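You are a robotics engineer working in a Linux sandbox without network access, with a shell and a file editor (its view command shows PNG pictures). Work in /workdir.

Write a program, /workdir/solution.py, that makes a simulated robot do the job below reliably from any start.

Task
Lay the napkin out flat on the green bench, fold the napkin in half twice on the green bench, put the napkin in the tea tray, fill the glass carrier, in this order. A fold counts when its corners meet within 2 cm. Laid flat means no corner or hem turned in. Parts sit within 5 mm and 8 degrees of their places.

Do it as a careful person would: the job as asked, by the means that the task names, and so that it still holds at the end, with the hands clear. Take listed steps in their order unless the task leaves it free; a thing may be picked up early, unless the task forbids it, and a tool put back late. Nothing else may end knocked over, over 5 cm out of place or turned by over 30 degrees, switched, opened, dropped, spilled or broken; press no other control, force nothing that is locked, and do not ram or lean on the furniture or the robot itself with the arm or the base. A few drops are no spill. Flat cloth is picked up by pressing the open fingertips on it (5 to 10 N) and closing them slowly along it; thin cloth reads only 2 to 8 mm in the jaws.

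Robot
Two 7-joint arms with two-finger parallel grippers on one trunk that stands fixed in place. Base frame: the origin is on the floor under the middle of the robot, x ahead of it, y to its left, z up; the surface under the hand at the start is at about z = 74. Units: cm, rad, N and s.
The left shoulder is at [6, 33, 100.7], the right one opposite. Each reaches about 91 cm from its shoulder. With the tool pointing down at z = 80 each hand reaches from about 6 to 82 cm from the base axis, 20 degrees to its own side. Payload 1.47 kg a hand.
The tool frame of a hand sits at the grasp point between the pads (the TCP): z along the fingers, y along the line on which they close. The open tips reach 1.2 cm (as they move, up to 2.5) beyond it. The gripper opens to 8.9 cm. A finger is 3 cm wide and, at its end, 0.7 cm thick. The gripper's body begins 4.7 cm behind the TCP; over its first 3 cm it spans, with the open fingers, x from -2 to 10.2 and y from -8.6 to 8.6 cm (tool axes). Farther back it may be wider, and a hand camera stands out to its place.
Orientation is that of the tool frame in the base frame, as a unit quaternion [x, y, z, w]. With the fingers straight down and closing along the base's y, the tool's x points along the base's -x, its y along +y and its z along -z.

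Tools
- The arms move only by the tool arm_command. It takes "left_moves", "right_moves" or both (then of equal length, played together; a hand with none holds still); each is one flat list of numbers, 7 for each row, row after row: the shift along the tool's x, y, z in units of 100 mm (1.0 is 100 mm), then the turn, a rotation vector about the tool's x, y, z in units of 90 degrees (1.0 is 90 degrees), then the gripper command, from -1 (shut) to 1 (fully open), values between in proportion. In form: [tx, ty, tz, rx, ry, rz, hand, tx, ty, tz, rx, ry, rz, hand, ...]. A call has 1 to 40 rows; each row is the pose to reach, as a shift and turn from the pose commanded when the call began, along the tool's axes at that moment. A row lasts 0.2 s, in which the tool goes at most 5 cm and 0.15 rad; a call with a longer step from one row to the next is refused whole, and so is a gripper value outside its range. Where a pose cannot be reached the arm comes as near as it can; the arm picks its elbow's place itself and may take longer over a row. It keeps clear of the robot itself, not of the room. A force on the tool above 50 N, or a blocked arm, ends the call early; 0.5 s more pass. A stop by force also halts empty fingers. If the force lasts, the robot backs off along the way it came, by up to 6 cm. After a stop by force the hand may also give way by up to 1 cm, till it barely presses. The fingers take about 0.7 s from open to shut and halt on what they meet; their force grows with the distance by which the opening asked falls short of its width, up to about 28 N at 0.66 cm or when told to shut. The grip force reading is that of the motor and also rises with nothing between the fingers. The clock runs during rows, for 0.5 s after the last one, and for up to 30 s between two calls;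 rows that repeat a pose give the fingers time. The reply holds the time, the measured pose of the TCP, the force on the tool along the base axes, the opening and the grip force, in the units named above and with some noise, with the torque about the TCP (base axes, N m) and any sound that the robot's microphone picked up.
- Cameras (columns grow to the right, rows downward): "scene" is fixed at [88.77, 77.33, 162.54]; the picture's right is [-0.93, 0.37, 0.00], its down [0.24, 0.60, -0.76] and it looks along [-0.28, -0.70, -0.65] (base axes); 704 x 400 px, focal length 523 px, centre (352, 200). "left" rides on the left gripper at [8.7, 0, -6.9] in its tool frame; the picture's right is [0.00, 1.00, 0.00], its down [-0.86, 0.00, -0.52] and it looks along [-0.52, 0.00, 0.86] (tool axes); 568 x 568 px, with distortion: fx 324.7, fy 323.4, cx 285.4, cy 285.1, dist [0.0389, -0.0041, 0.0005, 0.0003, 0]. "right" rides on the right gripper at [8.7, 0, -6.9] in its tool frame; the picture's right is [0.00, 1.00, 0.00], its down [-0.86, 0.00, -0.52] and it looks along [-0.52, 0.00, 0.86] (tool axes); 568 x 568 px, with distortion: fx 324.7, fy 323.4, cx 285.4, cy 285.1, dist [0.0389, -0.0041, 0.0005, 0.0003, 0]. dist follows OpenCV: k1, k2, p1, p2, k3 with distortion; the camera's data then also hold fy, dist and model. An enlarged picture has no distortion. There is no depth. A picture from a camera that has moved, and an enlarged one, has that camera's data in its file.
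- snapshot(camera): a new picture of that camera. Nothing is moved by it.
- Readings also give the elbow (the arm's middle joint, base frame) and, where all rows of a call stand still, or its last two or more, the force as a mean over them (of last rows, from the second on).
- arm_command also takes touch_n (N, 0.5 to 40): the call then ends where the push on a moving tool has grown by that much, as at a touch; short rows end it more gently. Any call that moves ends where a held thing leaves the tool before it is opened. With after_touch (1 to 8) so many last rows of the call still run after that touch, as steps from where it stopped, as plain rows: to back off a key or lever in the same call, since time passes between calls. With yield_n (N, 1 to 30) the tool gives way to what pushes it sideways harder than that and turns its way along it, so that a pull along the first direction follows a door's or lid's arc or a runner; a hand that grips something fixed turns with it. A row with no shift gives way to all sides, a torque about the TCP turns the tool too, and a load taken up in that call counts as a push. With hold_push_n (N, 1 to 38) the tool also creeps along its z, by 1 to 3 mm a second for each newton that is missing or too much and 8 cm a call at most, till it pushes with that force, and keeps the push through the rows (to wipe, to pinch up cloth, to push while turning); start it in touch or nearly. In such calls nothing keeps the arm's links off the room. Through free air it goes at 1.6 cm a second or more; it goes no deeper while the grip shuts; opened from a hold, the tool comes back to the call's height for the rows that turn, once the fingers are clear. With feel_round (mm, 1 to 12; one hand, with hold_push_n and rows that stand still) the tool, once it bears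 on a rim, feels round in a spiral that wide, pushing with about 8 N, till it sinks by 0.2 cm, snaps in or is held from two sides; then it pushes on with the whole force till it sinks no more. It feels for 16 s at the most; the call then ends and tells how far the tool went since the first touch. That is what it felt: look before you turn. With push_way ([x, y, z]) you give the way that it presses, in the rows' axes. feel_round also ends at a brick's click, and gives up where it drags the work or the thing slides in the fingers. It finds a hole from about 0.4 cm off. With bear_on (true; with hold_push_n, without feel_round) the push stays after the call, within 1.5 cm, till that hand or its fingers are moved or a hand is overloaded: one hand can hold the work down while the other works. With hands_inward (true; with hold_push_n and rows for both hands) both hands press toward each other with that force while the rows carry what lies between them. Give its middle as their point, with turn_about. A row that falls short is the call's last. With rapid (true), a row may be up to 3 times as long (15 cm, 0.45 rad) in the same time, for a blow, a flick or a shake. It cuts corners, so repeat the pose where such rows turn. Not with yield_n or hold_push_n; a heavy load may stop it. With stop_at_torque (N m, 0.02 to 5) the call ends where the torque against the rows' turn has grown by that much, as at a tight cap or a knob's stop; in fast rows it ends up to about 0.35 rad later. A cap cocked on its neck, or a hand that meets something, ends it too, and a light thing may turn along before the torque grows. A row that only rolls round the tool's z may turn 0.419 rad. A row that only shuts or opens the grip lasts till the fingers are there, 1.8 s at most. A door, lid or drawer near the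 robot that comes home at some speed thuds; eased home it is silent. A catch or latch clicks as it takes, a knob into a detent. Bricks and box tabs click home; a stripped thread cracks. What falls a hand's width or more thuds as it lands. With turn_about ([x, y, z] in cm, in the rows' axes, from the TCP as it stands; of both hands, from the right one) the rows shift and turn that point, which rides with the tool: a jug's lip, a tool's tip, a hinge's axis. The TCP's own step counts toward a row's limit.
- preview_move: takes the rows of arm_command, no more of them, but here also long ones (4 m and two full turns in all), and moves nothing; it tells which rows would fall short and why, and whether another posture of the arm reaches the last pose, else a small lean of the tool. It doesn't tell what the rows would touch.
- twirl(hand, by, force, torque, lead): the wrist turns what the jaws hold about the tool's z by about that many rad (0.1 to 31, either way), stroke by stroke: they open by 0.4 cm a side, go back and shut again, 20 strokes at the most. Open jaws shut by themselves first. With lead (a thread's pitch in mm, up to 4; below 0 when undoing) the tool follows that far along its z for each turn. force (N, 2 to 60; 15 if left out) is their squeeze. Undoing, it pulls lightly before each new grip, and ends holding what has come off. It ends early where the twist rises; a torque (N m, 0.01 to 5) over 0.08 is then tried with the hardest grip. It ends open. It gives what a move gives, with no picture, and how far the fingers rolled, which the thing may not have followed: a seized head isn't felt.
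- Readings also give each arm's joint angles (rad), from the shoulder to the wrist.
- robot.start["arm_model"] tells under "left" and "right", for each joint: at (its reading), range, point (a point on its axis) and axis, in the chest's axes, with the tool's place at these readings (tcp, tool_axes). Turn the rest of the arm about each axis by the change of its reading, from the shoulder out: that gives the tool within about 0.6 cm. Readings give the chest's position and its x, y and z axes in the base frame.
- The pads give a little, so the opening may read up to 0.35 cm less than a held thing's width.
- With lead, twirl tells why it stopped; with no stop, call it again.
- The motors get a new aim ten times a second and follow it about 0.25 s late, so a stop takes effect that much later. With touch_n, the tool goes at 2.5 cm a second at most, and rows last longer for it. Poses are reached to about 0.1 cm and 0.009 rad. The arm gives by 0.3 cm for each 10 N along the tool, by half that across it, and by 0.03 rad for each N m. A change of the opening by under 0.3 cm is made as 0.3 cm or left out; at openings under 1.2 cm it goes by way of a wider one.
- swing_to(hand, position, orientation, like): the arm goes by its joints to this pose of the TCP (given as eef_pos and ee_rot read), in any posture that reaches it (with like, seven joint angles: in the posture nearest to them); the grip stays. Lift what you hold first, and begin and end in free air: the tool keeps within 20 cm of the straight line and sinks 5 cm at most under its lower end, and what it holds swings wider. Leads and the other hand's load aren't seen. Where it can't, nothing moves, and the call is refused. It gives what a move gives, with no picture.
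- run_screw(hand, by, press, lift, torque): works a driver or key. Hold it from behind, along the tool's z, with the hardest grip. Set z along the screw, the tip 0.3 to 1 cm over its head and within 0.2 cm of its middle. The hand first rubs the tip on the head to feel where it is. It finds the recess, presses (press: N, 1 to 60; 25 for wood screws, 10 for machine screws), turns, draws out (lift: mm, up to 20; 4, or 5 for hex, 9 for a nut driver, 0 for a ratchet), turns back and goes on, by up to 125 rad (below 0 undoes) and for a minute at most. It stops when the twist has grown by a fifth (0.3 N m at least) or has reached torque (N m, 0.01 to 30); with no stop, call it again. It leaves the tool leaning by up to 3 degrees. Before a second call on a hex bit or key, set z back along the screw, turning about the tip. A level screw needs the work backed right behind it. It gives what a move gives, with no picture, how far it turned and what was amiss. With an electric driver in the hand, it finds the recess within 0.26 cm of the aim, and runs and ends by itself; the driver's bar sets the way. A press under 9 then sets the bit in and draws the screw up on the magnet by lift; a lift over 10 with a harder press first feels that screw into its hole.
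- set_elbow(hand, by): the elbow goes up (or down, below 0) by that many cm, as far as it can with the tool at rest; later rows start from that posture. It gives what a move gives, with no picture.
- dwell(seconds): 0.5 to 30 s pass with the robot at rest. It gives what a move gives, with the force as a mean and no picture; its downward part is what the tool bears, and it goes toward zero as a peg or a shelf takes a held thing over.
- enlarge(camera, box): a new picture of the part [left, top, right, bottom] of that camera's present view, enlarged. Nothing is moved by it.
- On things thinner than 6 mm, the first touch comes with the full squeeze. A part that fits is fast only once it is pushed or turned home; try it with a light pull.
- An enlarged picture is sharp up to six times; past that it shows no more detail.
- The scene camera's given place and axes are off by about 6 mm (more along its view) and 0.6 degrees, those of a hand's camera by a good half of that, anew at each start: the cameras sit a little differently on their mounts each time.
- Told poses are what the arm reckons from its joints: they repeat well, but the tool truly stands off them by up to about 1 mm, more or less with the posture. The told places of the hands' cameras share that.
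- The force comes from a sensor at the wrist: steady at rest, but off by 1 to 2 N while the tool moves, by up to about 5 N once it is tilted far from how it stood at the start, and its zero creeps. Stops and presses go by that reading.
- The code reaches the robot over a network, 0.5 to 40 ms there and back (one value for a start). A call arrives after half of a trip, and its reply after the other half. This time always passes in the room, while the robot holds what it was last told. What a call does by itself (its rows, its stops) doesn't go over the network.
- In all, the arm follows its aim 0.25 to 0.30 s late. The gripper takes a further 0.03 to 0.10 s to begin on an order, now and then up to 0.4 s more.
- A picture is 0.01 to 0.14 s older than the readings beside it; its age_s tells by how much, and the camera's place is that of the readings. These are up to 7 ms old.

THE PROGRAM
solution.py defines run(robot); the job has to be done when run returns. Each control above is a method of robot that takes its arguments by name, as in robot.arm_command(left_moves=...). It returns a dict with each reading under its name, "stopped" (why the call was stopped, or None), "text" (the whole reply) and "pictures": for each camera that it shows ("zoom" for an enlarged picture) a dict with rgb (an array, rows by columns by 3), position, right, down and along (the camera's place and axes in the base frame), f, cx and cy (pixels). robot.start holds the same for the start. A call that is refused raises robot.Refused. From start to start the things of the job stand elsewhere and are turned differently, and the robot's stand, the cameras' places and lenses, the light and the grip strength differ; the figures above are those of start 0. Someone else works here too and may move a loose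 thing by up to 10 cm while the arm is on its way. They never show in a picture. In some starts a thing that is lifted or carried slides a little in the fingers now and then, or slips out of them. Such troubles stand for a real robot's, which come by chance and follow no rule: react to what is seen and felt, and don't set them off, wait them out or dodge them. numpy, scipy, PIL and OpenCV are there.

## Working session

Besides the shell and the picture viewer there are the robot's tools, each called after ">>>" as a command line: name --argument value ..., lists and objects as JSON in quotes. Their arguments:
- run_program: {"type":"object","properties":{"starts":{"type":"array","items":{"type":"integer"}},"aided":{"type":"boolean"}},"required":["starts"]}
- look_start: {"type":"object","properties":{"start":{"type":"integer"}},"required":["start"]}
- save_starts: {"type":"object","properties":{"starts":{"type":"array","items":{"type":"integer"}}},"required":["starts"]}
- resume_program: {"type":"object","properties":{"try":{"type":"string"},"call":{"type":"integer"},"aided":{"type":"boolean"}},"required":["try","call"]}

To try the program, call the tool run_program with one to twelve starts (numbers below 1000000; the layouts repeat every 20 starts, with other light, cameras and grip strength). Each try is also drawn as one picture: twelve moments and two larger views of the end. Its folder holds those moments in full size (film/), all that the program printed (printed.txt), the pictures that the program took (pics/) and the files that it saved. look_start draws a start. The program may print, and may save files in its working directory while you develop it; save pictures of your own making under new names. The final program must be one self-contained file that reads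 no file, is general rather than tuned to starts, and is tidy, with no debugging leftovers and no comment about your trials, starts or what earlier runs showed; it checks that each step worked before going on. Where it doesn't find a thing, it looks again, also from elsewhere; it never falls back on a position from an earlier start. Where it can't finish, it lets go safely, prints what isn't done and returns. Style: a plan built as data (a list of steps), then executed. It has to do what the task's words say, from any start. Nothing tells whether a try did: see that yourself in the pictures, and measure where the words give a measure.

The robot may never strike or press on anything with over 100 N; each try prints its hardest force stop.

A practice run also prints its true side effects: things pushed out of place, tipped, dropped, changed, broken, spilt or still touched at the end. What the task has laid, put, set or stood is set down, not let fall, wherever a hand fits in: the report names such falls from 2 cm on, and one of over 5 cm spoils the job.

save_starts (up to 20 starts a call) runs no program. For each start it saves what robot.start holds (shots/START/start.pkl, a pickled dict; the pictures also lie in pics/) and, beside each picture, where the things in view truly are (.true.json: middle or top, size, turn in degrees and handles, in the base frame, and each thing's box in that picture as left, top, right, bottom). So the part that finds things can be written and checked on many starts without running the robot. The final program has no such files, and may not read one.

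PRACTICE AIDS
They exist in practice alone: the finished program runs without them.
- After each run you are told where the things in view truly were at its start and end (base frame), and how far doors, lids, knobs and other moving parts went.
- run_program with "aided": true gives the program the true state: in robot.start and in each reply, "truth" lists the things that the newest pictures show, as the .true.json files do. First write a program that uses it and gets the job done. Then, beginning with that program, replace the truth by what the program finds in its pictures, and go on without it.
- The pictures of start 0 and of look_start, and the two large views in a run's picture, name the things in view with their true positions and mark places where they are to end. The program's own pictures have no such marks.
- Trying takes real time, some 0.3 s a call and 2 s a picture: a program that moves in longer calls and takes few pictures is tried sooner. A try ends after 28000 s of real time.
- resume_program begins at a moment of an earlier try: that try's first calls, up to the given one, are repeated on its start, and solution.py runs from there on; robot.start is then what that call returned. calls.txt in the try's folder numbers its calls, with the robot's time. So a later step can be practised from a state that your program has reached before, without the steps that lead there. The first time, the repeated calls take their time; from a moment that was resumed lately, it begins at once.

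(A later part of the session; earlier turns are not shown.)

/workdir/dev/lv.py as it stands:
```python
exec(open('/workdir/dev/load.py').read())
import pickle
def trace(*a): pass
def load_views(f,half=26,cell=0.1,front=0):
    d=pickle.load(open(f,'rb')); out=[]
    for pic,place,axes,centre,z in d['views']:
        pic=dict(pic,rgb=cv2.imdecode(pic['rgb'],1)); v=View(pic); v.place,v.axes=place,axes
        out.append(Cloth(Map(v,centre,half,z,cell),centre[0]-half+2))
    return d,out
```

```bash
cd /workdir; python3 dev/s2.py '077*' | cut -c1-1500; grep -E "holds|REMEDY|seen area" runs/077_start146/log.txt | cut -c1-260 | head -70
```

```text
077_start141 [[[36.64,]!! [[[45.79,]
 93 MOVED chai glass [59.9, 29.0, 78.0]0 call 45 !! [0.17]107:any kite [0.5]124:hem180 kite [0.43]154:any180 [0.46]181:hem0 [0.5]208:hem0 kite [0.4]239:hem0 [0.6]271:any180 miss[0.23,0.03][0.56]285:hem180 [0.6]293:hem180 [0.97]e0.7 SQ [0.98]e0.6 s0.6 k0.7 SH [1.0]e0.8 s0.8 k-0.3 
 364 FLAT fold1=1.53 fold1=1.3 fold2=1.93 tray=2.06
077_start142 [[[43.5,]!! [[[32.29,]
 76 MOVED chai glass [46.4, 40.5, 78.0]0 call 38 !! [0.17]92:any kite [0.57]108:hem180 !! miss[0.0][0.55]123:hem0 [0.56]135:hem0 [0.96]e1.3 UNR [0.97]e0.9 UNR [0.99]e0.1 SQ [0.99]e0.2 s0.4 k0.7 SH [1.0]e0.0 s0.4 k-0.1 
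 240 FLAT fold1=1.42 !! fold2=4.44 
 357 UNFOLD stack 369:hem0 [0.96]e0.1 SQ [0.99]e0.1 s0.3 k-1.2 SH [0.98]e0.0 s0.3 k0.1 
 436 FLAT fold1=1.3 fold1=2.1 fold2=6.8
077_start143 [[[28.65,]!! [[[36.82,]
 80 MOVED chai glass [58.7, 22.4, 78.0]0 call 38 !! [0.17]97:any kite [0.58]117:hem180 miss[0.0][0.57]130:hem180 [0.97]e0.1 SQ [1.0]e0.1 s0.3 k0.4 
 183 FLAT fold1=0.37 !! fold2=1.53 !! tray=2.06 
 335 UNFOLD stack fold2=2.56 miss[0.03]385:hem0 [0.3]415:any0 [0.85]447:hem180 [0.88]e0.1? SQ [0.98]e0.1 s0.7 k-0.5 
 483 FLAT fold1=0.91 fold1=1.73 !! fold2=4.68
077_start144 [[[30.78,]
 49 FAIL the glass was not gripped [[[32.52,]
 55 FAIL a glass is no longer where it stood [[32.73,]
 118 MOVED chai glass [44.4, 20.6, 78.0]0 call 70 !! [0.17]131:any kite [0.45]148:any180 kite [0.4]175:any180 [0.6]202:hem0 [0.72]230:hem180 [0.97]e0.3 SQ [1.0]e0.1 s0.4 k0.7 SH [0.98]e0.1 s0.3 k-0.3 
 298 FLAT fold1=0.46 fold1=0.46 fold2=3.59
077_start145 [0.17]31:any kite [0.5]48:any180 kite [0.57]62:any180 [0.77]86:hem0 [0.96]e-0.1 SQ [0.98]e0.0 s0.4 k-0.5 
 138 FLAT fold1=1.31 fold2=4.43 
 230 UNFOLD stack miss[0.0]251:hem0 [0.43]279:hem180 miss[0.2,0.08][0.41]295:any180 kite [0.23]310:any180 kite [0.32]322:any180 [0.81]348:hem0 [0.95]e1.7 UNR [0.97]e0.8 SQ [0.98]e0.2 s0.4 k1.5 SH [1.0]e0.1 s0.3 k0.1 
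 433 FLAT fold1=3.44 fold2=3.89
077_start146 [[[38.93,]!! [[[47.7,]
 79 MOVED chai glass [57.7, 11.1, 78.0]0 call 41 !! [0.17]93:any kite [0.46]112:hem180 [0.47]123:any0 [0.45]150:any0 [0.47]176:any0 [0.46]200:any0 [0.46]223:any0 [0.47]235:any0 [0.6]261:any0 [0.6]286:any0 [0.69]314:any0 [0.44]342:hem180 [0.45]352:any180 [0.69]380:hem180 [0.72]391:hem180 [0.87]e0.5? SQ [0.95]e0.0? ASIDE [0.98][0.98]476:hem0 [0.97]e0.2 SQ [0.99]e0.2 s0.3 k-1.5 SH [0.99]e0.1 s0.3 k0.1 
 546 FLAT fold1=2.95 fold2=5.35
077_start147 [[27.89,]
 38 FAIL the glass was not gripped [[[27.86,]
 43 FAIL a glass is no longer where it stood [[[34.37,]
 86 MOVED chai glass [44.4, 17.6, 78.0]0 call 52 !! [[[27.72,]
 110 MOVED chai glass [26.7, -7.2, 78.0]0 call 60 !! 
 124 FAIL a glass slipped from the fingers [[[26.58,]
 170 MOVED chai glass [46.4, 28.9, 78.1]3 call 89 !! [0.17]185:any kite [0.48]206:any180 kite [0.4]220:hem0 [0.42]251:hem180 
 274 MOVED tea tray [42.3, -60.5, 75.1]0 call 139 [0.97]e0.7 SQ [1.0]e-0.1 s0.3 k1.3 SH [0.98]e0.1 s0.3 k0.1 
 320 FLAT fold1=0.55 fold1=0.55 fold2=2.53
077_start148 [[[36.25,]!! [[[26.61,]
 80 MOVED chai glass [46.8, 32.4, 78.0]0 call 39 !! 
 98 MOVED glass carrier [52.7, 9.3, 80.7]0 call 45 [0.17]112:any kite [0.42]131:hem-2 [0.95]e2.6 UNR [0.97]e0.2 SQ [1.0]e0.2 s0.3 k-0.7 SH [0.99]e0.0 s0.3 k0.3 
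 218 FLAT fold1=0.45 fold1=0.77 fold1=1.42 !! fold2=5.6 
 366 UNFOLD stack 379:hem-2 miss[0.09][0.28]392:hem178 [0.65]422:any-2 [0.66]448:hem178 [0.97]e0.0 SQ [0.99]e-0.1 s0.3 k1.4 SH [0.99]e0.1 s0.3 k0.3 
 516 FLAT fold1=1.58 fold2=3.07
077_start149 [[37.64,]!! [[[25.77,]
 97 MOVED chai glass [47.9, 26.8, 78.0]0 call 51 !! 
 115 MOVED glass carrier [51.5, 5.1, 80.7]0 call 57 [0.17][0.17]139:any kite [0.46]156:hem180 [0.48]167:hem180 miss[0.24,0.0]!! [0.45]185:any0 !! kite !! [0.26]196:any kite [0.43]214:hem0 [0.43]223:hem0 miss[0.0,0.15][0.42]238:hem0 kite [0.36]267:any180 !! kite [0.18]281:any kite [0.38]298:any180 [0.53]332:any180 [0.47]357:any180 [0.48]370:any180 [0.54]399:hem0 miss[0.0][0.53]413:hem0 miss[0.0][0.5]426:hem0 [0.71][0.71]458:hem180 [0.91]487:hem0 !! [0.4]516:any0 [0.92]540:hem180 [0.94]e0.3 SQ [0.96]e0.2 s0.4 k3.7 SH 
 580 FAIL the napkin did not come to lie flat 
077_start150 [[[41.92,]!! [[[32.36,]
 76 MOVED chai glass [46.5, 38.6, 78.0]0 call 38 !! 
 95 MOVED glass carrier [57.4, 14.0, 80.7]0 call 44 [0.17]107:any kite [0.45]125:any0 kite [0.32]135:any0 [0.4]162:hem180 !! kite [0.36][0.36]203:any180 [0.42]234:hem0 [0.43]243:any0 [0.84]267:hem180 [0.87]279:hem180 [0.86]308:hem0 [0.86]336:hem0 [0.94]e2.2 UNR [0.99]e0.4 SQ [0.99]e0.6 s0.6 k0.8 SH [0.99]e0.8 s0.8 k0.1 
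 417 FLAT fold1=0.93 fold1=0.97 fold2=3.26
077_start151 [[[48.11,]!! [[[36.36,]
 74 MOVED chai glass [60.7, 22.4, 78.0]1 call 37 !! 
 94 MOVED glass carrier [63.8, 10.0, 80.7]0 call 43 [0.17]104:any kite [0.54]122:any180 kite [0.39]133:any180 [0.79]158:hem180 [0.81]187:hem0 [0.89]e2.0? UNR [0.9]e0.8? SQ [0.97]e0.2 s0.5 k-1.3 SH [0.99]e0.2 s0.5 k0.1 
 269 FLAT fold1=0.63 fold2=4.69 
 376 UNFOLD stack 389:hem0 [0.47]421:any0 [0.56]452:any0 [0.56]478:any0 [0.55]503:any0 [0.53]528:any0 [0.57]539:any0 [0.6]
 568 FAIL the napkin did not come to lie flat 
077_start152 [[46.93,]!! [[[47.04,]
 95 MOVED chai glass [47.2, 33.1, 78.0]0 call 47 !! 
 115 MOVED glass carrier [61.0, 14.0, 80.7]0 call 53 [0.17]126:any kite [0.53]144:hem180 [0.99]e0.1 SQ [1.0]e0.1 s0.3 k0.5 
 198 FLAT fold1=0.81 fold2=4.53 
 322 UNFOLD stack 334:hem0 [0.95]e1.2 UNR [0.97]e0.6 SQ [1.0]e-0.1 s0.3 k-0.3 
 399 FLAT fold1=0.92 fold1=1.32 fold1=1.42 fold2=3.24
93 seen area 206 whole True call 45 truth [[53.4, -28.5, 74.1], [42.5, -35.2, 74.6], [46.4, -27.5, 75.2], [53.2, -32.6, 78.9]] 0.17 81.2
93 REMEDY lay_anew 0
93 holds 30.77 None any {right: ([42.47, -35.1], 0.91, (0, 1), [65., 0., 0.], 155)} None
112 seen area 515 whole False call 56 truth [[62.9, -41.9, 74.3], [34.4, -41.2, 77.4], [60.3, -41.3, 75.2], [61.4, -9.7, 75.8]] 0.46 79.0
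112 REMEDY lay_anew 0
112 holds 13.55 180.0 hem {left: ([31.68, -40.81], 0.91, (0, 1), [162., 40., -13.], 252), right: ([63.23, -42.2], 0.92, (1, 1), [274., 0., -0.], 4)} {left: -8.52e-14, right: 180.0}
123 seen area 529 whole True call 63 truth [[62.0, -42.6, 74.4], [32.2, -39.3, 74.1], [59.5, -42.0, 75.3], [60.7, -10.4, 75.8]] 0.47 76.9
123 REMEDY lay_anew 0
123 holds 26.14 0.0 any {left: ([60.99, -12.05], 0.0, (0, 0), [188., 28., 4.], 98), right: ([62.23, -43.12], 0.93, (1, 1), [178., -0., 0.], 268)} {left: 185.94, right: 175.85}
150 seen area 513 whole False call 78 truth [[66.9, -40.6, 74.4], [35.9, -39.2, 74.1], [63.5, -38.9, 74.4], [65.4, -11.7, 74.8]] 0.45 76.7
150 REMEDY lay_anew 0
150 holds 26.03 0.0 any {left: ([64.46, -13.26], 0.0, (0, 0), [147., 18., -11.], 57), right: ([65.94, -43.04], 0.93, (1, 1), [176., -0., -0.], 266)} {left: 144.31, right: 172.79}
176 seen area 524 whole False call 93 truth [[67.2, -41.6, 74.2], [35.9, -38.9, 74.6], [63.5, -40.0, 74.5], [67.4, -13.0, 75.1]] 0.47 76.8
176 REMEDY lay_anew 0
176 holds 25.93 0.0 any {left: ([67.02, -13.61], 0.0, (0, 0), [154., 25., -12.], 64), right: ([65.8, -44.2], 0.93, (1, 1), [173., 0., -0.], 263)} {left: 155.91, right: 175.16}
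200 seen area 516 whole False call 107 truth [[67.3, -41.7, 74.1], [35.8, -41.5, 75.0], [63.5, -40.3, 74.2], [64.7, -13.4, 75.4]] 0.46 76.8
200 REMEDY lay_anew 0
200 holds 24.71 0.0 any {left: ([65.07, -13.21], 0.17, (0, 1), [153., 19., -9.], 63), right: ([65.98, -44.47], 0.93, (1, 1), [176., -0., -0.], 266)} {left: 151.50, right: 173.85}
223 seen area 529 whole False call 121 truth [[67.4, -41.0, 74.0], [36.1, -40.0, 74.9], [63.6, -39.7, 74.2], [65.4, -13.1, 74.6]] 0.46 76.8
223 REMEDY lay_anew 0
223 holds 24.02 0.0 any {left: ([65.09, -13.36], 0.0, (0, 0), [159., 20., -8.], 69), right: ([65.9, -43.91], 0.93, (1, 1), [174., -0., -0.], 264)} {left: 157.26, right: 172.52}
235 seen area 531 whole True call 128 truth [[67.8, -43.0, 76.0], [36.0, -39.8, 74.8], [64.5, -41.3, 75.5], [65.6, -13.1, 74.6]] 0.47 76.7
235 REMEDY lay_anew 0
235 holds 25.57 0.0 any {left: ([65.96, -13.02], 0.0, (0, 0), [157., 19., -8.], 67), right: ([68.68, -43.76], 0.92, (1, 1), [197., -0., -0.], 287)} {left: 151.63, right: 191.58}
261 seen area 687 whole False call 143 truth [[64.7, -41.5, 76.4], [33.7, -38.1, 74.1], [49.4, -31.2, 76.0], [65.3, -13.8, 74.5]] 0.6 77.9
261 REMEDY lay_anew 0
261 holds 24.76 0.0 any {left: ([65.39, -13.87], 0.52, (0, 1), [155., 19., -9.], 65), right: ([66.8, -45.36], 0.92, (1, 1), [191., -0., -0.], 281)} {left: 152.17, right: 188.79}
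286 seen area 683 whole False call 157 truth [[64.9, -40.6, 76.5], [33.8, -38.1, 74.1], [48.3, -36.6, 74.4], [64.6, -13.7, 74.7]] 0.6 77.2
286 REMEDY lay_anew 0
286 holds 24.44 0.0 any {left: ([64.22, -14.03], 0.0, (0, 0), [153., 19., -10.], 63), right: ([66.75, -44.51], 0.92, (1, 1), [189., 0., -0.], 279)} {left: 148.19, right: 184.30}
314 seen area 781 whole False call 171 truth [[64.6, -41.7, 76.4], [34.3, -36.3, 74.1], [42.3, -20.2, 74.2], [64.8, -15.6, 74.1]] 0.69 76.6
314 REMEDY lay_anew 0
314 holds 25.09 0.0 any {left: ([42.4, -12.49], 0.73, (0, 1), [158., -0., 0.], 68), right: ([66.11, -45.79], 0.92, (1, 1), [184., -0., -0.], 274)} {left: 122.31, right: 148.78}
342 seen area 496 whole False call 185 truth [[65.3, -46.4, 76.1], [48.7, -22.2, 74.7], [63.4, -17.7, 75.0], [41.4, -29.1, 74.1]] 0.44 78.3
342 REMEDY lay_anew 0
342 holds 9.57 180.0 hem {left: ([41.46, -29.04], 0.93, (1, 0), [138., 5., -5.], 228), right: ([64.43, -50.3], 0.92, (1, 1), [149., 0., -0.], 239)} {left: 92.12, right: 99.03}
352 seen area 511 whole True call 192 truth [[65.3, -48.6, 74.9], [48.7, -22.2, 74.7], [63.4, -17.7, 75.0], [41.4, -29.1, 74.1]] 0.45 78.3
352 REMEDY lay_anew 0
352 holds 27.52 180.0 any {left: ([41.33, -28.86], 0.91, (1, 0), [138., 5., -5.], 228), right: ([65.74, -49.06], 0.46, (1, 1), [249., -0., -0.], 339)} {left: 87.78, right: 198.98}
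380 seen area 794 whole True call 207 truth [[32.9, -45.9, 74.3], [56.3, -30.3, 74.6], [63.0, -17.0, 75.1], [33.8, -15.3, 74.1]] 0.69 76.6
380 REMEDY lay_anew 0
380 holds 17.08 180.0 hem {left: ([63.75, -16.55], 0.93, (0, 0), [2., 28., 1.], 92), right: ([31.26, -15.44], 0.91, (1, 0), [175., -0., 0.], 85)} {left: 104.44, right: 267.15}
391 seen area 815 whole True call 215 truth [[32.3, -45.5, 74.3], [56.3, -30.3, 74.6], [63.1, -17.1, 75.1], [32.4, -15.1, 74.1]] 0.72 76.6
391 REMEDY lay_anew 0
391 holds 10.06 180.0 hem {left: ([33.21, -13.88], 0.61, (1, 0), [177., -0., 0.], 87), right: ([32.84, -42.08], 0.44, (1, 1), [181., -0., -0.], 271)} {left: 180.0, right: 179.99}
421 seen area 991 whole True call 232 truth [[30.4, -47.6, 74.4], [58.6, -47.2, 74.3], [62.3, -16.7, 75.1], [29.8, -15.0, 74.2]] 0.87 77.4
421 REMEDY square_up 0
446 seen area 1061 whole True call 246 truth [[28.0, -47.2, 73.1], [59.5, -50.2, 74.1], [65.0, -18.5, 74.8], [32.6, -14.5, 74.6]] 0.95 75.4
446 REMEDY draw_aside 0
473 seen area 1100 whole False call 260 truth [[28.3, -43.5, 73.4], [60.8, -47.6, 74.7], [65.7, -14.9, 74.6], [32.5, -11.1, 74.5]] 0.98 75.0
476 seen area 1098 whole True call 262 truth [[28.3, -43.5, 73.4], [60.8, -47.6, 74.7], [65.7, -14.9, 74.6], [32.5, -11.1, 74.5]] 0.98 75.0
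476 REMEDY lay_anew 0
476 holds 5.36 0.0 hem {left: ([66.35, -14.44], 0.96, (0, 0), [175., 28., -2.], 85), right: ([60.98, -47.64], 0.73, (0, 1), [169., -0., 0.], 259)} {left: 180.0, right: 179.99}
506 seen area 1104 whole True call 279 truth [[35.3, -47.9, 74.1], [68.1, -44.6, 74.1], [66.0, -12.0, 74.9], [33.2, -14.6, 74.3]] 0.97 75.0
506 REMEDY square_up 0
531 seen area 1142 whole True call 293 truth [[34.6, -48.3, 74.1], [68.3, -44.9, 74.1], [65.2, -11.8, 75.0], [32.1, -14.9, 74.4]] 0.99 75.0
531 REMEDY unshear 0
546 seen area 1147 whole True call 302 truth [[35.1, -48.3, 74.1], [68.7, -45.3, 74.1], [65.4, -12.2, 74.9], [31.9, -14.8, 74.4]] 0.99 74.9
546 REMEDY None 0
```

```bash
cd /workdir; python3 dev/w6.py '077*' '076*' '074*' '073*' '072*' '071*' 2>&1 | grep -E "^B|^A0|^D0|\|.*\|" | cut -c1-260
```

```text
A0 074_120 [np.float64(0.09), np.float64(0.09)] [ 0.7  0.4] [0.16, 0.19] L [-2.6  1.7] R [ 2.8  1.1]
B0 074_105 [np.float64(0.11), np.float64(0.11)] [-0.8  0.4] [0.16, 0.2] L [-1.2  2.1] R [-0.7  1.8]
B0 074_106 [np.float64(0.08), np.float64(0.08)] [-1.0  0.5] [0.2, 0.2] L [ 0.1  0.8] R [ 0.1  0.4] [0.27, 0.23] | [-2.9  2.9] [-1.2 -0.1] [-0.5 -1.1] 4.58
B0 074_107 [np.float64(0.08), np.float64(0.08)] [-0.7  0.4] [0.17, 0.2] L [-0.6  1.5] R [-0.5  1.0] [0.67, 0.2] | [-2.7  3.4] [-1.5  0.7] [ 0.4 -0.6] 5.00
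B0 074_108 [np.float64(0.19), np.float64(0.18)] [-0.7  0.8] [0.15, 0.19] L [ 5.4  2.0] R [ 2.4 -0.9]
B0 074_113 [np.float64(0.13), np.float64(0.13)] [-0.4  0.6] [0.2, 0.2] L [ 0.6  0.6] R [-0.8  0.1] [0.33, 0.33] | [ 0.8  0.6] [-1.5 -0.5] [ 0.9 -0.9] 2.90
B0 074_117 [np.float64(0.16), np.float64(0.16)] [-1.0  0.2] [0.16, 0.2] L [ 1.5  0.7] R [-0.2  0.3] [0.28, 0.2] | [-2.9  3.1] [-1.6 -0.4] [-0.5 -1.9] 5.55
B0 076_129 [np.float64(0.1), np.float64(0.11)] [-1.0  0.5] [0.15, 0.2] L [-2.3  0.9] R [-0.0  1.1]
B0 076_129 [np.float64(0.11), np.float64(0.11)] [-0.7  0.8] [0.2, 0.2] L [-2.5  0.8] R [ 0.3  0.1] [0.24, 0.27] | [-2.7  1.9] [-0.3 -0.2] [-0.5 -2.1] 4.57
B0 076_131 [np.float64(0.07), np.float64(0.07)] [-1.0  0.6] [0.16, 0.2] L [ 0.9  1.0] R [ 0.1  0.6] [0.56, 0.28] | [-0.8  1.5] [-2.4  1.3] [-1.6  0.7] 2.74 | [-0.7  1.0] [-2.3  0.6] [-1.9  0.6] 2.40
B0 076_136 [np.float64(0.09), np.float64(0.08)] [-0.8  0.3] [0.19, 0.19] L [ 0.1  0.7] R [ 0.3  0.0] [0.57, 0.19] | [ 0.6  1.0] [-2.9  2.2] [-0.2  0.3] 3.72
B0 076_137 [np.float64(0.09), np.float64(0.09)] [-1.0  0.4] [0.2, 0.2] L [ 0.1  0.3] R [ 0.1  0.2] [0.77, 0.29] | [ 0.5  0.2] [-2.1  0.3] [-1.8 -0.5] 2.61 | [ 0.8 -0.5] [-1.2  0.1] [-1.4 -0.0] 2.26
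B0 076_139 [np.float64(0.07), np.float64(0.07)] [-0.6  0.4] [0.2, 0.2] L [-0.0  0.2] R [-0.3 -0.4] [0.62, 0.2] | [-6.0  4.5] [-6.8 -3.9] [-0.0  0.1] 8.46
B0 076_140 [np.float64(0.06), np.float64(0.06)] [-0.7  0.4] [0.2, 0.2] L [ 0.2  0.2] R [-0.3 -0.0] [0.33, 0.33] | [ 0.5  0.4] [-0.9  0.4] [-0.2 -0.5] 1.40 | [ 1.3  0.2] [  3.7  11.7] [  4.1  11.2] 12.25
B0 077_141 [np.float64(0.1), np.float64(0.08)] [-1.0  0.6] [0.2, 0.2] L [-0.1  1.3] R [-0.2  0.2] [0.29, 0.29] | [-0.1  1.7] [-1.3  0.4] [-0.8  0.1] 1.93 | [ 0.1  1.5] [-0.9 -0.3] [-0.4 -0.5] 2.06
B0 077_142 [np.float64(0.19), np.float64(0.2)] [-0.8  0.6] [0.15, 0.2] [0.2, 0.2] L [ 1.0  0.1] R [-0.1 -0.1] [0.27, 0.32] | [ 1.0  0.2] [-3.2  1.5] [-1.7 -0.5] 4.44
B0 077_143 [np.float64(0.08), np.float64(0.09)] [-0.9  0.4] [0.2, 0.2] L [ 0.1 -0.1] R [-0.1  0.3] [0.24, 0.27] | [ 0.8  0.0] [-0.4 -0.0] [-0.5 -0.8] 1.53 | [ 1.0  0.2] [-0.1  0.1] [ 0.5 -1.8] 2.06
B0 077_147 [np.float64(0.08), np.float64(0.08)] [-0.9  0.5] [0.19, 0.19] L [ 0.2  0.3] R [-0.1  0.5] [0.25, 0.25] | [-0.6  1.6] [-1.1 -0.3] [-0.7 -0.9] 2.53
B0 077_152 [np.float64(0.14), np.float64(0.14)] [-0.9  0.5] [0.15, 0.19] [0.19, 0.19] L [ 0.7  0.4] R [ 0.1 -0.6] [0.31, 0.28] | [ 1.0  0.2] [-3.5 -0.3] [-1.0 -0.7] 4.53
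B1 074_120 [np.float64(0.13), np.float64(0.13)] [-0.5  0.4] [0.19, 0.19] L [ 3.0  0.6] R [ 3.1 -0.4]
B1 074_120 [np.float64(0.1), np.float64(0.1)] [-0.5  0.6] [0.19, 0.13] L [ 0.8  1.8] R [-6.0 -1.7]
B1 077_144 [np.float64(0.07), np.float64(0.07)] [-0.7  0.9] [0.19, 0.19] L [ 0.2 -0.1] R [-0.4  0.2] [0.29, 0.24] | [-0.8  2.2] [ 0.1  0.3] [ 1.2 -0.7] 3.59
D1 076_128 [np.float64(0.16), np.float64(0.16)] [-1.0 -0.7] [0.2, 0.2] L [-0.8 -0.6] R [ 1.6 -1.1] [0.28, 0.28] | [-0.5 -0.1] [-2.1  0.1] [-1.7 -0.5] 2.19 | [-0.4 -0.5] [-1.0  0.7] [-1.2 -2.2] 2.91
D1 076_132 [np.float64(0.14), np.float64(0.14)] [-0.0 -0.7] [0.19, 0.19] L [ 0.0 -0.2] R [ 0.2 -1.1] [0.27, 0.32] | [ 0.4  0.0] [ 0.8  1.0] [ 0.9 -0.7] 1.71 | [ 0.2  0.7] [ 1.1  1.4] [ 1.1 -0.3] 1.91
```

```bash
cd /workdir; cat parts/pa_glasses.py; cat parts/p5_arms.py | sed -n 1,341p
```

```text
# ---------------------------------------------------------------- filling the carrier
GRIP_HEIGHT = GLASS_RIM - 0.6       # height of the TCP when it holds a standing glass
SEAT = 0.4                          # a glass stands this much higher in the carrier
CARRY = GRIP_HEIGHT + 18.0          # at this height the glass is clear of the carrier's handle


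class Loader:
    """Stands the glasses in the rings of the carrier."""

    def __init__(self, arms, bench):
        self.arms, self.bench = arms, bench
        self.taken = None           # the hand that has a glass, and its pose where it took it

    def grip_pose(self, hand, xy, lean, opening, posts, liked):
        """The cheapest pose round a glass at xy, with its price; it is inf if there is none."""
        best = (np.inf, None)
        for yaw in bearing(hand, xy) + np.arange(30, 331, 6):
            pose = Pose(*xy, GRIP_HEIGHT + abs(lean) / 18, yaw, *(lean * unit(yaw)), opening)
            if within_reach(hand, pose) and within_reach(hand, pose.but(z=pose.z + 6)):
                room = clearance(pose.but(z=pose.z + SEAT), posts)
                price = 3 * max(0.0, 1.2 - room) + abs(yaw - liked) / 200 + norm(xy - SHOULDER[hand][:2]) / 50
                if room > 0.15 and price < best[0]:
                    best = (price, pose)
        return best

    def choose(self):
        """The hand, glass and ring for the next move, and the poses at the glass and at the ring."""
        bench, rings = self.bench, ring_places(self.bench.carrier)
        if not bench.glasses:
            raise Moved("no glass was found standing on the bench")
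        ring = max(set(range(4)) - bench.filled, key=lambda ring: rings[ring][0])
        for lean, hand in itertools.product((0, -6, 6, -12, 12, -18, 18, -24, 24), HANDS):
            price, place = self.grip_pose(hand, rings[ring], lean, 6.3, bench.posts(), 180)
            if place is not None:
                price, pick, glass = min(((*self.grip_pose(hand, glass, lean, 7.2, bench.posts(glass), place.yaw),
                                           glass) for glass in bench.glasses), key=lambda entry: entry[0])
                if pick is not None:
                    return hand, glass, ring, pick, place
        raise Failure("no glass and ring are both in reach")

    def load_glass(self):
        hand, glass, ring, pick, place = self.choose()
        trace("glass", hand, glass, ring, pick.numbers, place.numbers)  # DBG
        self.take(hand, glass, pick)
        self.stand(hand, ring, place)

    def make_room(self):
        """Set aside the glasses that the swinging napkin could catch, and the carrier if it leaves no room."""
        bench = self.bench
        for _ in range(6):
            spot = (*bench.free_spot(), NAPKIN / 2)
            glass = min(bench.glasses, key=lambda glass: square_distance(glass, *spot), default=None)
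            room = square_distance(ring_places(bench.carrier), *spot).min() - FLOOR_RADIUS
            trace("rooms", spot, room, [square_distance(g, *spot) - 3 for g in bench.glasses])  # DBG
            if glass is not None and square_distance(glass, *spot) < GLASS_RADIUS + 6.5:
                self.shift_glass(glass)
            elif room < 2.1:
                self.shift_carrier(min(8.0, 2 * (2.9 - room)))
            else:
                return

    def shift_carrier(self, length):
        """Lift the carrier by its handle, set it down farther to the left and look where it stands."""
        arms, bench, carrier = self.arms, self.bench, self.bench.carrier
        glasses, rings = np.reshape(bench.glasses, (-1, 2)), ring_places(carrier)
        shift = max(length * unit(np.arange(30, 121, 10)), key=lambda shift: 0.3 * shift[1]
                    + min(8.5, norm(rings[:, None] + shift - glasses).min(initial=8.5)))
        pose = Pose(*carrier[:2], HANDLE_TOP - 0.3, 90 + wrap(carrier[2], 90), grip=6.0)
        if not arms.travel({"left": pose.raised(8)}) or self.lower("left", pose, 4) > 0.4:
            raise Moved("the hand did not get round the carrier's handle")
        pose = pose.but(grip=0.0)
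        arms.move({"left": pose})
        trace("   handle", arms.width("left"), shift)  # DBG
        if arms.holds("left"):
            goal = pose.but(xy=pose.xy + shift)
            arms.move({"left": pose.raised(0.6)}, {"left": goal.raised(0.6)}, {"left": goal.raised(-0.1)},
                      step=0.5, touch_n=8)
        self.release("left")
        seen = find_carrier(bench.view("left", carrier[:2] + shift, 28, [150, 90]), carrier[:2] + shift, 20)
        trace("   carrier", seen)  # DBG
        if seen is None:
            raise Moved("the carrier is not where it was set down")
        bench.note_carrier(seen)

    def shift_glass(self, glass):
        """Stand a glass on the nearest free place beyond the others."""
        arms, bench = self.arms, self.bench
        posts = bench.posts(glass)
        places = [place for shift in itertools.product(range(-12, 25, 2), range(12, 40, 2))
                  if (place := glass + shift)[0] > bench.front + 6 and 40 < norm(place - SHOULDER["left"][:2]) < 60
                  and (norm(posts[:, :2] - place) - posts[:, 2]).min() > 8]
        price, pose = self.grip_pose("left", glass, 0, 7.2, posts, 90)
        if pose is None or not places:
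            raise Failure("a glass stands in the napkin's way")
        goal = pose.but(xy=min(places, key=lambda place: norm(place - glass)), z=pose.z - 0.5, grip=0.0)
        self.take("left", glass, pose)
        if not arms.travel({"left": self.over("left", goal)}) or self.lower("left", goal, 3) > 2.8:
            raise Failure("a glass could not be set aside")
        self.check_grip("left")
        self.release("left")
        bench.glasses.append(goal.xy)

    def over(self, hand, pose):
        return leant_to_reach(hand, pose.but(z=CARRY))

    def lower(self, hand, pose, touch):
        """Go straight down to a pose till something is felt. Returns how far above it the hand stopped."""
        self.arms.move({hand: pose.but(z=pose.z + 6)}, {hand: pose}, step=1.0, touch_n=touch)
        return self.arms.pose(hand).z - pose.z

    def rise(self, hand):
        pose = self.arms.pose(hand)
        self.arms.move({hand: pose.but(z=max(pose.z, GRIP_HEIGHT + 6))}, {hand: self.over(hand, pose)}, step=2.5)

    def take(self, hand, glass, pose):
        """Look at a glass with the hand turned as it will grip it, so that the camera's errors cancel; lift it."""
        arms, bench = self.arms, self.bench
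        seen = find_glasses(bench.view(hand, glass, 30, [pose.yaw, 180]), glass, 8)
        trace("   seen", seen)  # DBG
        if not any(norm(place - glass) < 1.2 for place in seen):
            raise Moved("a glass is no longer where it stood")
        pose = pose.but(xy=min(seen, key=lambda place: norm(place - glass)))
        if not arms.travel({hand: self.over(hand, pose)}) or self.lower(hand, pose, 4) > 0.4:
            raise Failure("the hand did not get round the glass")
        arms.move({hand: pose.but(grip=0.0)})
        self.taken = hand, pose
        trace("   gripped", arms.width(hand), arms.pose(hand).z)  # DBG
        if not 4.7 < arms.width(hand) < 5.9:
            raise Failure("the glass was not gripped")
        bench.glasses = [other for other in bench.glasses if other is not glass]
        self.rise(hand)

    def check_grip(self, hand):
        trace("   carrying", self.arms.width(hand), self.arms.force(hand))  # DBG
        if self.arms.width(hand) < 4.5:
            raise Moved("a glass slipped from the fingers")

    def stand(self, hand, ring, pose):
        """Lower the glass into a ring till it stands on the carrier's floor, and let it go."""
        arms, bench = self.arms, self.bench
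        self.check_grip(hand)
        carrier = find_carrier(bench.view(hand, bench.carrier[:2], 35, [pose.yaw, 180]), bench.carrier[:2], 20)
        trace("   carrier", carrier)  # DBG
        if carrier is None or not bench.note_carrier(carrier):
            raise Moved("the carrier is no longer where it stood")
        pose = pose.but(xy=ring_places(bench.carrier)[ring], z=pose.z + SEAT - 0.6, grip=0.0)
        if not arms.travel({hand: self.over(hand, pose)}):
            raise Failure("the hand did not get over the carrier")
        short = self.lower(hand, pose, 3)
        trace("   lowered", short, arms.force(hand), arms.pose(hand).xy - pose.xy)  # DBG
        self.check_grip(hand)
        if short > 2.8:
            raise Failure("a glass did not go into its ring")
        self.release(hand)
        bench.filled.add(ring)

    def release(self, hand):
        self.arms.move({hand: self.arms.pose(hand).but(grip=6.3), "rows": 3})
        self.taken = None
        self.rise(hand)

    def give_up(self):
        """Stand a glass that is still held back where it came from."""
        if self.taken:
            hand, pose = self.taken
            if self.arms.holds(hand) and self.arms.pose(hand).z > pose.z + 0.5:
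                self.rise(hand)
                pose = pose.but(z=pose.z - 0.5, grip=0.0)
                self.arms.travel({hand: self.over(hand, pose)})
                self.lower(hand, pose, 3)
            self.release(hand)


# ---------------------------------------------------------------- poses of a hand
@dataclass(frozen=True)
class Pose:
    """A hand's pose. The jaws close across yaw; lean is the way the fingers point off the vertical."""
    x: float
    y: float
    z: float
    yaw: float = 90.0
    lean_x: float = 0.0
    lean_y: float = 0.0
    grip: float = OPEN

    @property
    def xy(self):
        return np.array([self.x, self.y])

    @property
    def place(self):
        return np.array([self.x, self.y, self.z])

    @property
    def lean(self):
        return np.array([self.lean_x, self.lean_y])

    @cached_property
    def axes(self):
        tilt = cv2.Rodrigues(np.radians([self.lean_y, -self.lean_x, 0.0]))[0]
        cos, sin = unit(self.yaw)
        return tilt @ np.array([[-cos, -sin, 0], [-sin, cos, 0], [0, 0, -1]])

    @property
    def tip(self):
        """The point between the fingertips."""
        return self.place + tip_length(self.grip) * self.axes[:, 2]

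    @property
    def numbers(self):
        return np.array([self.x, self.y, self.z, self.yaw, self.lean_x, self.lean_y, self.grip])

    def but(self, xy=None, lean=None, **changes):
        if xy is not None:
            changes.update(x=xy[0], y=xy[1])
        if lean is not None:
            changes.update(lean_x=lean[0], lean_y=lean[1])
        return replace(self, **changes)

    def raised(self, height):
        return self.but(z=self.z + height)

    def over(self, height, surface=BENCH):
        """The same pose with the lowest point of the fingertips that high over a surface."""
        down = np.abs(self.axes[2])
        return self.but(z=surface + height + down @ [1.0, self.grip / 2 + 0.5, tip_length(self.grip)])

    def tip_at(self, xy):
        """The same pose with the point between the fingertips over xy."""
        return self.but(xy=xy - tip_length(self.grip) * self.axes[:2, 2])


def tip_length(grip):
    """How far the fingertips reach beyond the TCP."""
    return np.interp(grip, (0, 2, 4.5, 6, 7.5, OPEN), (2.55, 2.55, 2.4, 2.15, 1.75, 1.2))


def wrist_of(hand, pose):
    along = pose.axes[:, 2]
    flange = pose.place - 24.7 * along
    across = SHOULDER[hand] - flange
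    across = across - (across @ along) * along
    return flange + 7.6 * across / norm(across)


def bearing(hand, xy):
    return heading(xy - SHOULDER[hand][:2])


def elbow_of(hand, wrist):
    """The place of the elbow when it stands straight up between shoulder and wrist."""
    span = norm(wrist - SHOULDER[hand])
    way = (wrist - SHOULDER[hand]) / span
    up = np.array([0, 0, 1.0]) - way[2] * way
    along = np.clip((span ** 2 + 29.8 ** 2 - 35.1 ** 2) / (2 * span), -29.8, 29.8)
    return SHOULDER[hand] + along * way + math.sqrt(29.8 ** 2 - along ** 2) * up / norm(up)


def within_reach(hand, pose):
    """Whether the arm takes this pose: wrist bent, last joint inside its range, camera off the bench."""
    wrist = wrist_of(hand, pose)
    forearm = wrist - elbow_of(hand, wrist)
    return (14 < norm(wrist - SHOULDER[hand]) < 62.7 and forearm @ pose.axes[:, 2] < 0.9 * norm(forearm)
            and norm((wrist - SHOULDER[hand])[:2]) > 10 and norm(pose.xy - SHOULDER[hand][:2]) > 24
            and 22 < pose.yaw - bearing(hand, pose.xy) < 338
            and pose.z + pose.axes[2] @ (10.9, 0, -6.3) > BENCH + 1.8)


def leant_to_reach(hand, pose):
    """The pose with as much outward lean added as the arm needs to reach it."""
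    for extra in range(0, 60, 2):
        leant = pose.but(lean=pose.lean + extra * unit(bearing(hand, pose.xy)))
        if norm(wrist_of(hand, leant) - SHOULDER[hand]) < 61.5 or norm(leant.lean) > 52:
            break
    return leant


def tips_pose(hand, xy, height, yaw, grip=0.0, lean=(0, 0)):
    """The pose that has the fingertips this high over xy, leaning outward if the reach asks for it."""
    for extra in range(0, 60, 2):
        pose = Pose(0, 0, 0, yaw, *(lean + extra * unit(bearing(hand, xy))), grip).over(height).tip_at(xy)
        if norm(wrist_of(hand, pose) - SHOULDER[hand]) < 61.5 or norm(pose.lean) > 52:
            break
    return pose


def hand_points(pose):
    """Points that fill the shape of the fingers, the gripper and its camera."""
    half, tip = pose.grip / 2, tip_length(pose.grip)
    flare = 5.0 + 0.8 * half
    boxes = [((-2.3, 2.3), (-flare, flare), (-8, -4.4)), ((-3.7, 3.7), (-5.2, 5.2), (-15, -8)),
             ((-5.6, -3.7), (-2.5, 2.5), (-12, -7.7)), ((7.4, 10.9), (-1.5, 1.5), (-10, -6.3)),
             ((3.7, 9), (0, 0), (-12, -12))]
    for side in (-1, 1):
        boxes += [((-1.5, 1.5), (side * half, side * (half + 0.7)), (tip - 0.8, tip)),
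                  ((-1.5, 1.5), (side * half, side * (half + 1.4)), (-1.5, tip - 0.8)),
                  ((-1.8, 1.8), (side * half, side * (half + 3.0)), (-4.4, -2.5))]
    points = [np.stack(np.meshgrid(*[np.linspace(a, b, 1 + math.ceil(abs(b - a) / 1.6)) for a, b in box]), -1)
              for box in boxes]
    return pose.place + np.vstack([box.reshape(-1, 3) for box in points]) @ pose.axes.T


def arm_points(hand, pose):
    """Points along the middle of the wrist and the forearm, with the elbow up."""
    wrist = wrist_of(hand, pose)
    stem = pose.place - np.arange(16, 29, 3)[:, None] * pose.axes[:, 2]
    return np.vstack([stem, np.linspace(wrist, elbow_of(hand, wrist), 12)])


def gap_between(poses):
    """The least distance between the two arms."""
    parts = [[(hand_points(poses[hand]), 0.3), (arm_points(hand, poses[hand]), 5.0)] for hand in HANDS]
    return min(cKDTree(a).query(b)[0].min() - ra - rb for (a, ra), (b, rb) in itertools.product(*parts))


def leant_apart(poses):
    """Poses with the wrists leant to their own sides, as far as is needed to keep the arms apart."""
    for extra in range(0, 36, 4):
        leant = {hand: leant_to_reach(hand, pose.but(lean_y=pose.lean_y - extra * SIDE[hand]))
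                 for hand, pose in poses.items()}
        if len(poses) < 2 or gap_between(leant) > 6:
            break
    return leant


def distance_from(posts, points):
    """The least distance of points from upright cylinders, given as rows (x, y, radius, top)."""
    points = points[:, None]
    beside, above = norm(points[..., :2] - posts[:, :2]) - posts[:, 2], points[..., 2] - posts[:, 3]
    outside = np.hypot(np.maximum(beside, 0), np.maximum(above, 0))
    return (outside + np.minimum(np.maximum(beside, above), 0)).min(initial=99.0)


def clearance(pose, posts):
    return distance_from(posts, hand_points(pose))


# ---------------------------------------------------------------- moving the arms
class Arms:
    """Moves both arms through poses and keeps their newest readings."""

    def __init__(self, robot):
        self.robot, self.reading = robot, robot.start
        self.grip = {hand: self.width(hand) if robot.start[hand + "_gripper_force"] < 8 else 0.0
                     for hand in HANDS}
        self.mounts = {hand: np.zeros(6) for hand in HANDS}
        self.aside = {"left": 36.0, "right": -45.0}     # y at which an idle hand waits

    def width(self, hand):
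        return self.reading[hand + "_gripper_width"]

    def holds(self, hand):
        """Whether a hand is shut on something."""
        return self.grip[hand] == 0 and self.width(hand) > 0.07

    def force(self, hand):
        return np.array(self.reading[hand + "_wrist_force"])

    def pose(self, hand):
        place = np.array(self.reading[hand + "_eef_pos"], float)
        axes = Rotation.from_quat(self.reading[hand + "_ee_rot"]).as_matrix()
        lean = axes[:2, 2] / np.sinc(np.arccos(np.clip(-axes[2, 2], -1, 1)) / np.pi) * 180 / np.pi
        yaw = -heading((Pose(0, 0, 0, 0, *lean).axes.T @ axes)[:2, 0])
        roll = np.degrees(self.reading[hand + "_joint angles"][6]) * SIDE[hand]
        rough = bearing(hand, place[:2]) + 180 + roll
        return Pose(*place, rough + wrap(yaw - rough), *lean, self.grip[hand])

    def look(self, hand):
        return View(self.robot.snapshot(camera=hand)["pictures"][hand], self.mounts[hand])

    def move(self, *stops, step=4.5, fast=False, **options):
        """Go through stops, each a dict of poses by hand, with "step" for its own cm per row.

        Returns why the move was stopped, or None.
        """
        now = {hand: self.pose(hand).numbers for hand in HANDS if any(hand in stop for stop in stops)}
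        rows = []
        for stop in stops:
            goal = {hand: stop[hand].numbers if hand in stop else now[hand] for hand in now}
            count = stop.get("rows", 1)
            for hand in now:
                change = goal[hand] - now[hand]
                count = max(count, math.ceil(norm(change[:3]) / stop.get("step", 9.0 if fast else step)),
                            math.ceil(norm(change[3:6]) / (20 if fast else 7.5)))
            rows += [{hand: Pose(*(now[hand] + (goal[hand] - now[hand]) * (k + 1) / count)) for hand in now}
                     for k in range(count)]
            now = goal
        while rows:
            count = 1
            while count < min(len(rows), 40) and all(
                    np.abs(pose.numbers - rows[0][hand].numbers)[3:6].sum() < 150
                    for hand, pose in rows[count].items()):
                count += 1
            part, rows = rows[:count], rows[count:]
            moves = {hand + "_moves": [number for row in part for number in self.row(hand, row[hand])]
                     for hand in now}
            try:
                self.reading = self.robot.arm_command(**moves, **options, **({"rapid": True} if fast else {}))
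            except self.robot.Refused as refusal:
                trace("refused", refusal)  # DBG
                return str(refusal)
            trace_move(self, part[-1])  # DBG
            self.grip.update({hand: pose.grip for hand, pose in part[-1].items()})
            if self.reading["stopped"]:
                return self.reading["stopped"]
            if "out of reach" in self.reading["text"]:
                return "out of reach"
        return None

    def row(self, hand, goal):
        """A pose as a row of arm_command."""
        now = self.pose(hand)
        turn = Rotation.from_matrix(now.axes.T @ goal.axes).as_rotvec()
        numbers = [*((goal.place - now.place) @ now.axes / 10), *(turn / (np.pi / 2)),
                   np.clip(2 * goal.grip / OPEN - 1, -1, 1)]
        return [float(number) for number in numbers]

    def arrived(self, poses, slack=0.5):
        return all(norm(self.pose(hand).place - pose.place) < slack
                   and norm((self.pose(hand).numbers - pose.numbers)[3:6]) < 4 for hand, pose in poses.items())

    def untwist(self, hand):
        """Swing an arm whose joints have drifted back to the posture with the elbow straight up."""
        joints = self.reading[hand + "_joint angles"]
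        if self.holds(hand) or abs(joints[2]) < 0.7 and abs(joints[4]) < 1.4 and joints[5] > 0:
            return
        pose, side = self.pose(hand), SIDE[hand]
        way = bearing(hand, pose.xy)
        pose = pose.but(z=max(pose.z, CLEAR + 4), yaw=np.clip(pose.yaw, way + 40, way + 320))
        pose = leant_to_reach(hand, pose)
        like = np.radians([-side * way, 0, 0, 120, 0, 70, side * (pose.yaw - way - 180)])
        try:
            self.reading = self.robot.swing_to(hand=hand, position=pose.place.tolist(), like=like.tolist(),
                                               orientation=Rotation.from_matrix(pose.axes).as_quat().tolist())
            trace_move(self, {hand: pose})  # DBG
        except self.robot.Refused as refusal:
            trace("refused swing", refusal)  # DBG
            return

    def raise_elbows(self):
        """Bring up an elbow that has swung aside, toward the other arm."""
        for hand in HANDS:
            upright = elbow_of(hand, wrist_of(hand, self.pose(hand)))
            if SIDE[hand] * (upright - self.reading[hand + "_elbow"])[1] > 9:
                trace("   elbow", hand, upright, self.reading[hand + "_elbow"])  # DBG
                with contextlib.suppress(self.robot.Refused):
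                    self.reading = self.robot.set_elbow(hand=hand, by=20)
                trace("   elbow now", self.reading[hand + "_elbow"], self.reading["time_s"])  # DBG

    def least_gap(self, *stops):
        """The least distance between the arms on the way through stops."""
        now, gaps = {hand: self.pose(hand) for hand in HANDS}, []
        for stop in stops:
            goal = {**now, **stop}
            gaps += [gap_between({hand: Pose(*between(now[hand].numbers, goal[hand].numbers, share))
                                  for hand in HANDS}) for share in np.linspace(0, 1, 7)[1:]]
            now = goal
        return min(gaps)

    def route(self, poses):
        """Stops that lead to poses and keep the arms apart, by a bow to the side if need be; or None."""
        now = {hand: self.pose(hand) for hand in HANDS}
        need = min(5.0, gap_between(now), max(1.5, gap_between({**now, **poses}))) - 0.5
        for bow in (0, 8, 16):
            wide = [{hand: leant_to_reach(hand, ends[hand].but(y=ends[hand].y + bow * SIDE[hand]))
                     for hand in poses} for ends in (now, poses)]
            stops = wide * bool(bow) + [poses]
            if self.least_gap(*stops) > need:
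                return stops
        trace("   no route", self.least_gap(poses), need)  # DBG
        return None

    def withdraw(self):
        """Raise both hands, after drawing the left one out from under the right arm if it is there."""
        self.raise_elbows()
        left, right = (self.pose(hand) for hand in HANDS)

        def stops(aside):
            drawn = {"left": left.but(y=left.y + aside, z=left.z + aside / 4), "right": right.raised(aside / 2)}
            return drawn, {hand: leant_to_reach(hand, pose.but(z=CLEAR)) for hand, pose in drawn.items()}

        self.move(*max(map(stops, (0, 8, 16, 24)), key=lambda way: min(4.0, self.least_gap(*way))), step=4.0)

    def park(self, hand):
        """Take a hand to the side, out of the other hand's way."""
        pose = Pose(38, self.aside[hand], CLEAR + 8, np.clip(self.pose(hand).yaw, 60, 270), grip=self.grip[hand])
        if norm(self.pose(hand).place - pose.place) > 2:
            self.travel({hand: pose}, make_way=False)

    def travel(self, poses, make_way=True):
        """Take hands to poses, over everything on the bench. Returns whether they got there."""
        high = poses
        if any(pose.z < CLEAR for pose in poses.values()):
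            high = leant_apart({hand: pose.but(z=max(pose.z, CLEAR)) for hand, pose in poses.items()})
        for _ in range(2):
            low = {hand: self.pose(hand) for hand in poses if self.pose(hand).z < CLEAR - 0.5}
            if low:
                self.move(leant_apart({hand: pose.but(z=CLEAR) for hand, pose in low.items()}), fast=True)
            for hand in HANDS:
                if make_way and hand not in poses and not self.holds(hand) and self.least_gap(high, poses) < 12:
                    self.park(hand)
            for hand in poses:
                self.untwist(hand)
            self.raise_elbows()
            stops = self.route(high)
            if stops is None:
                return False
            if high != poses:
                stops += [high, {**poses, "step": 5.0}]
            if self.move(*stops, fast=True) is None and self.arrived(poses):
                return True
        return False
```

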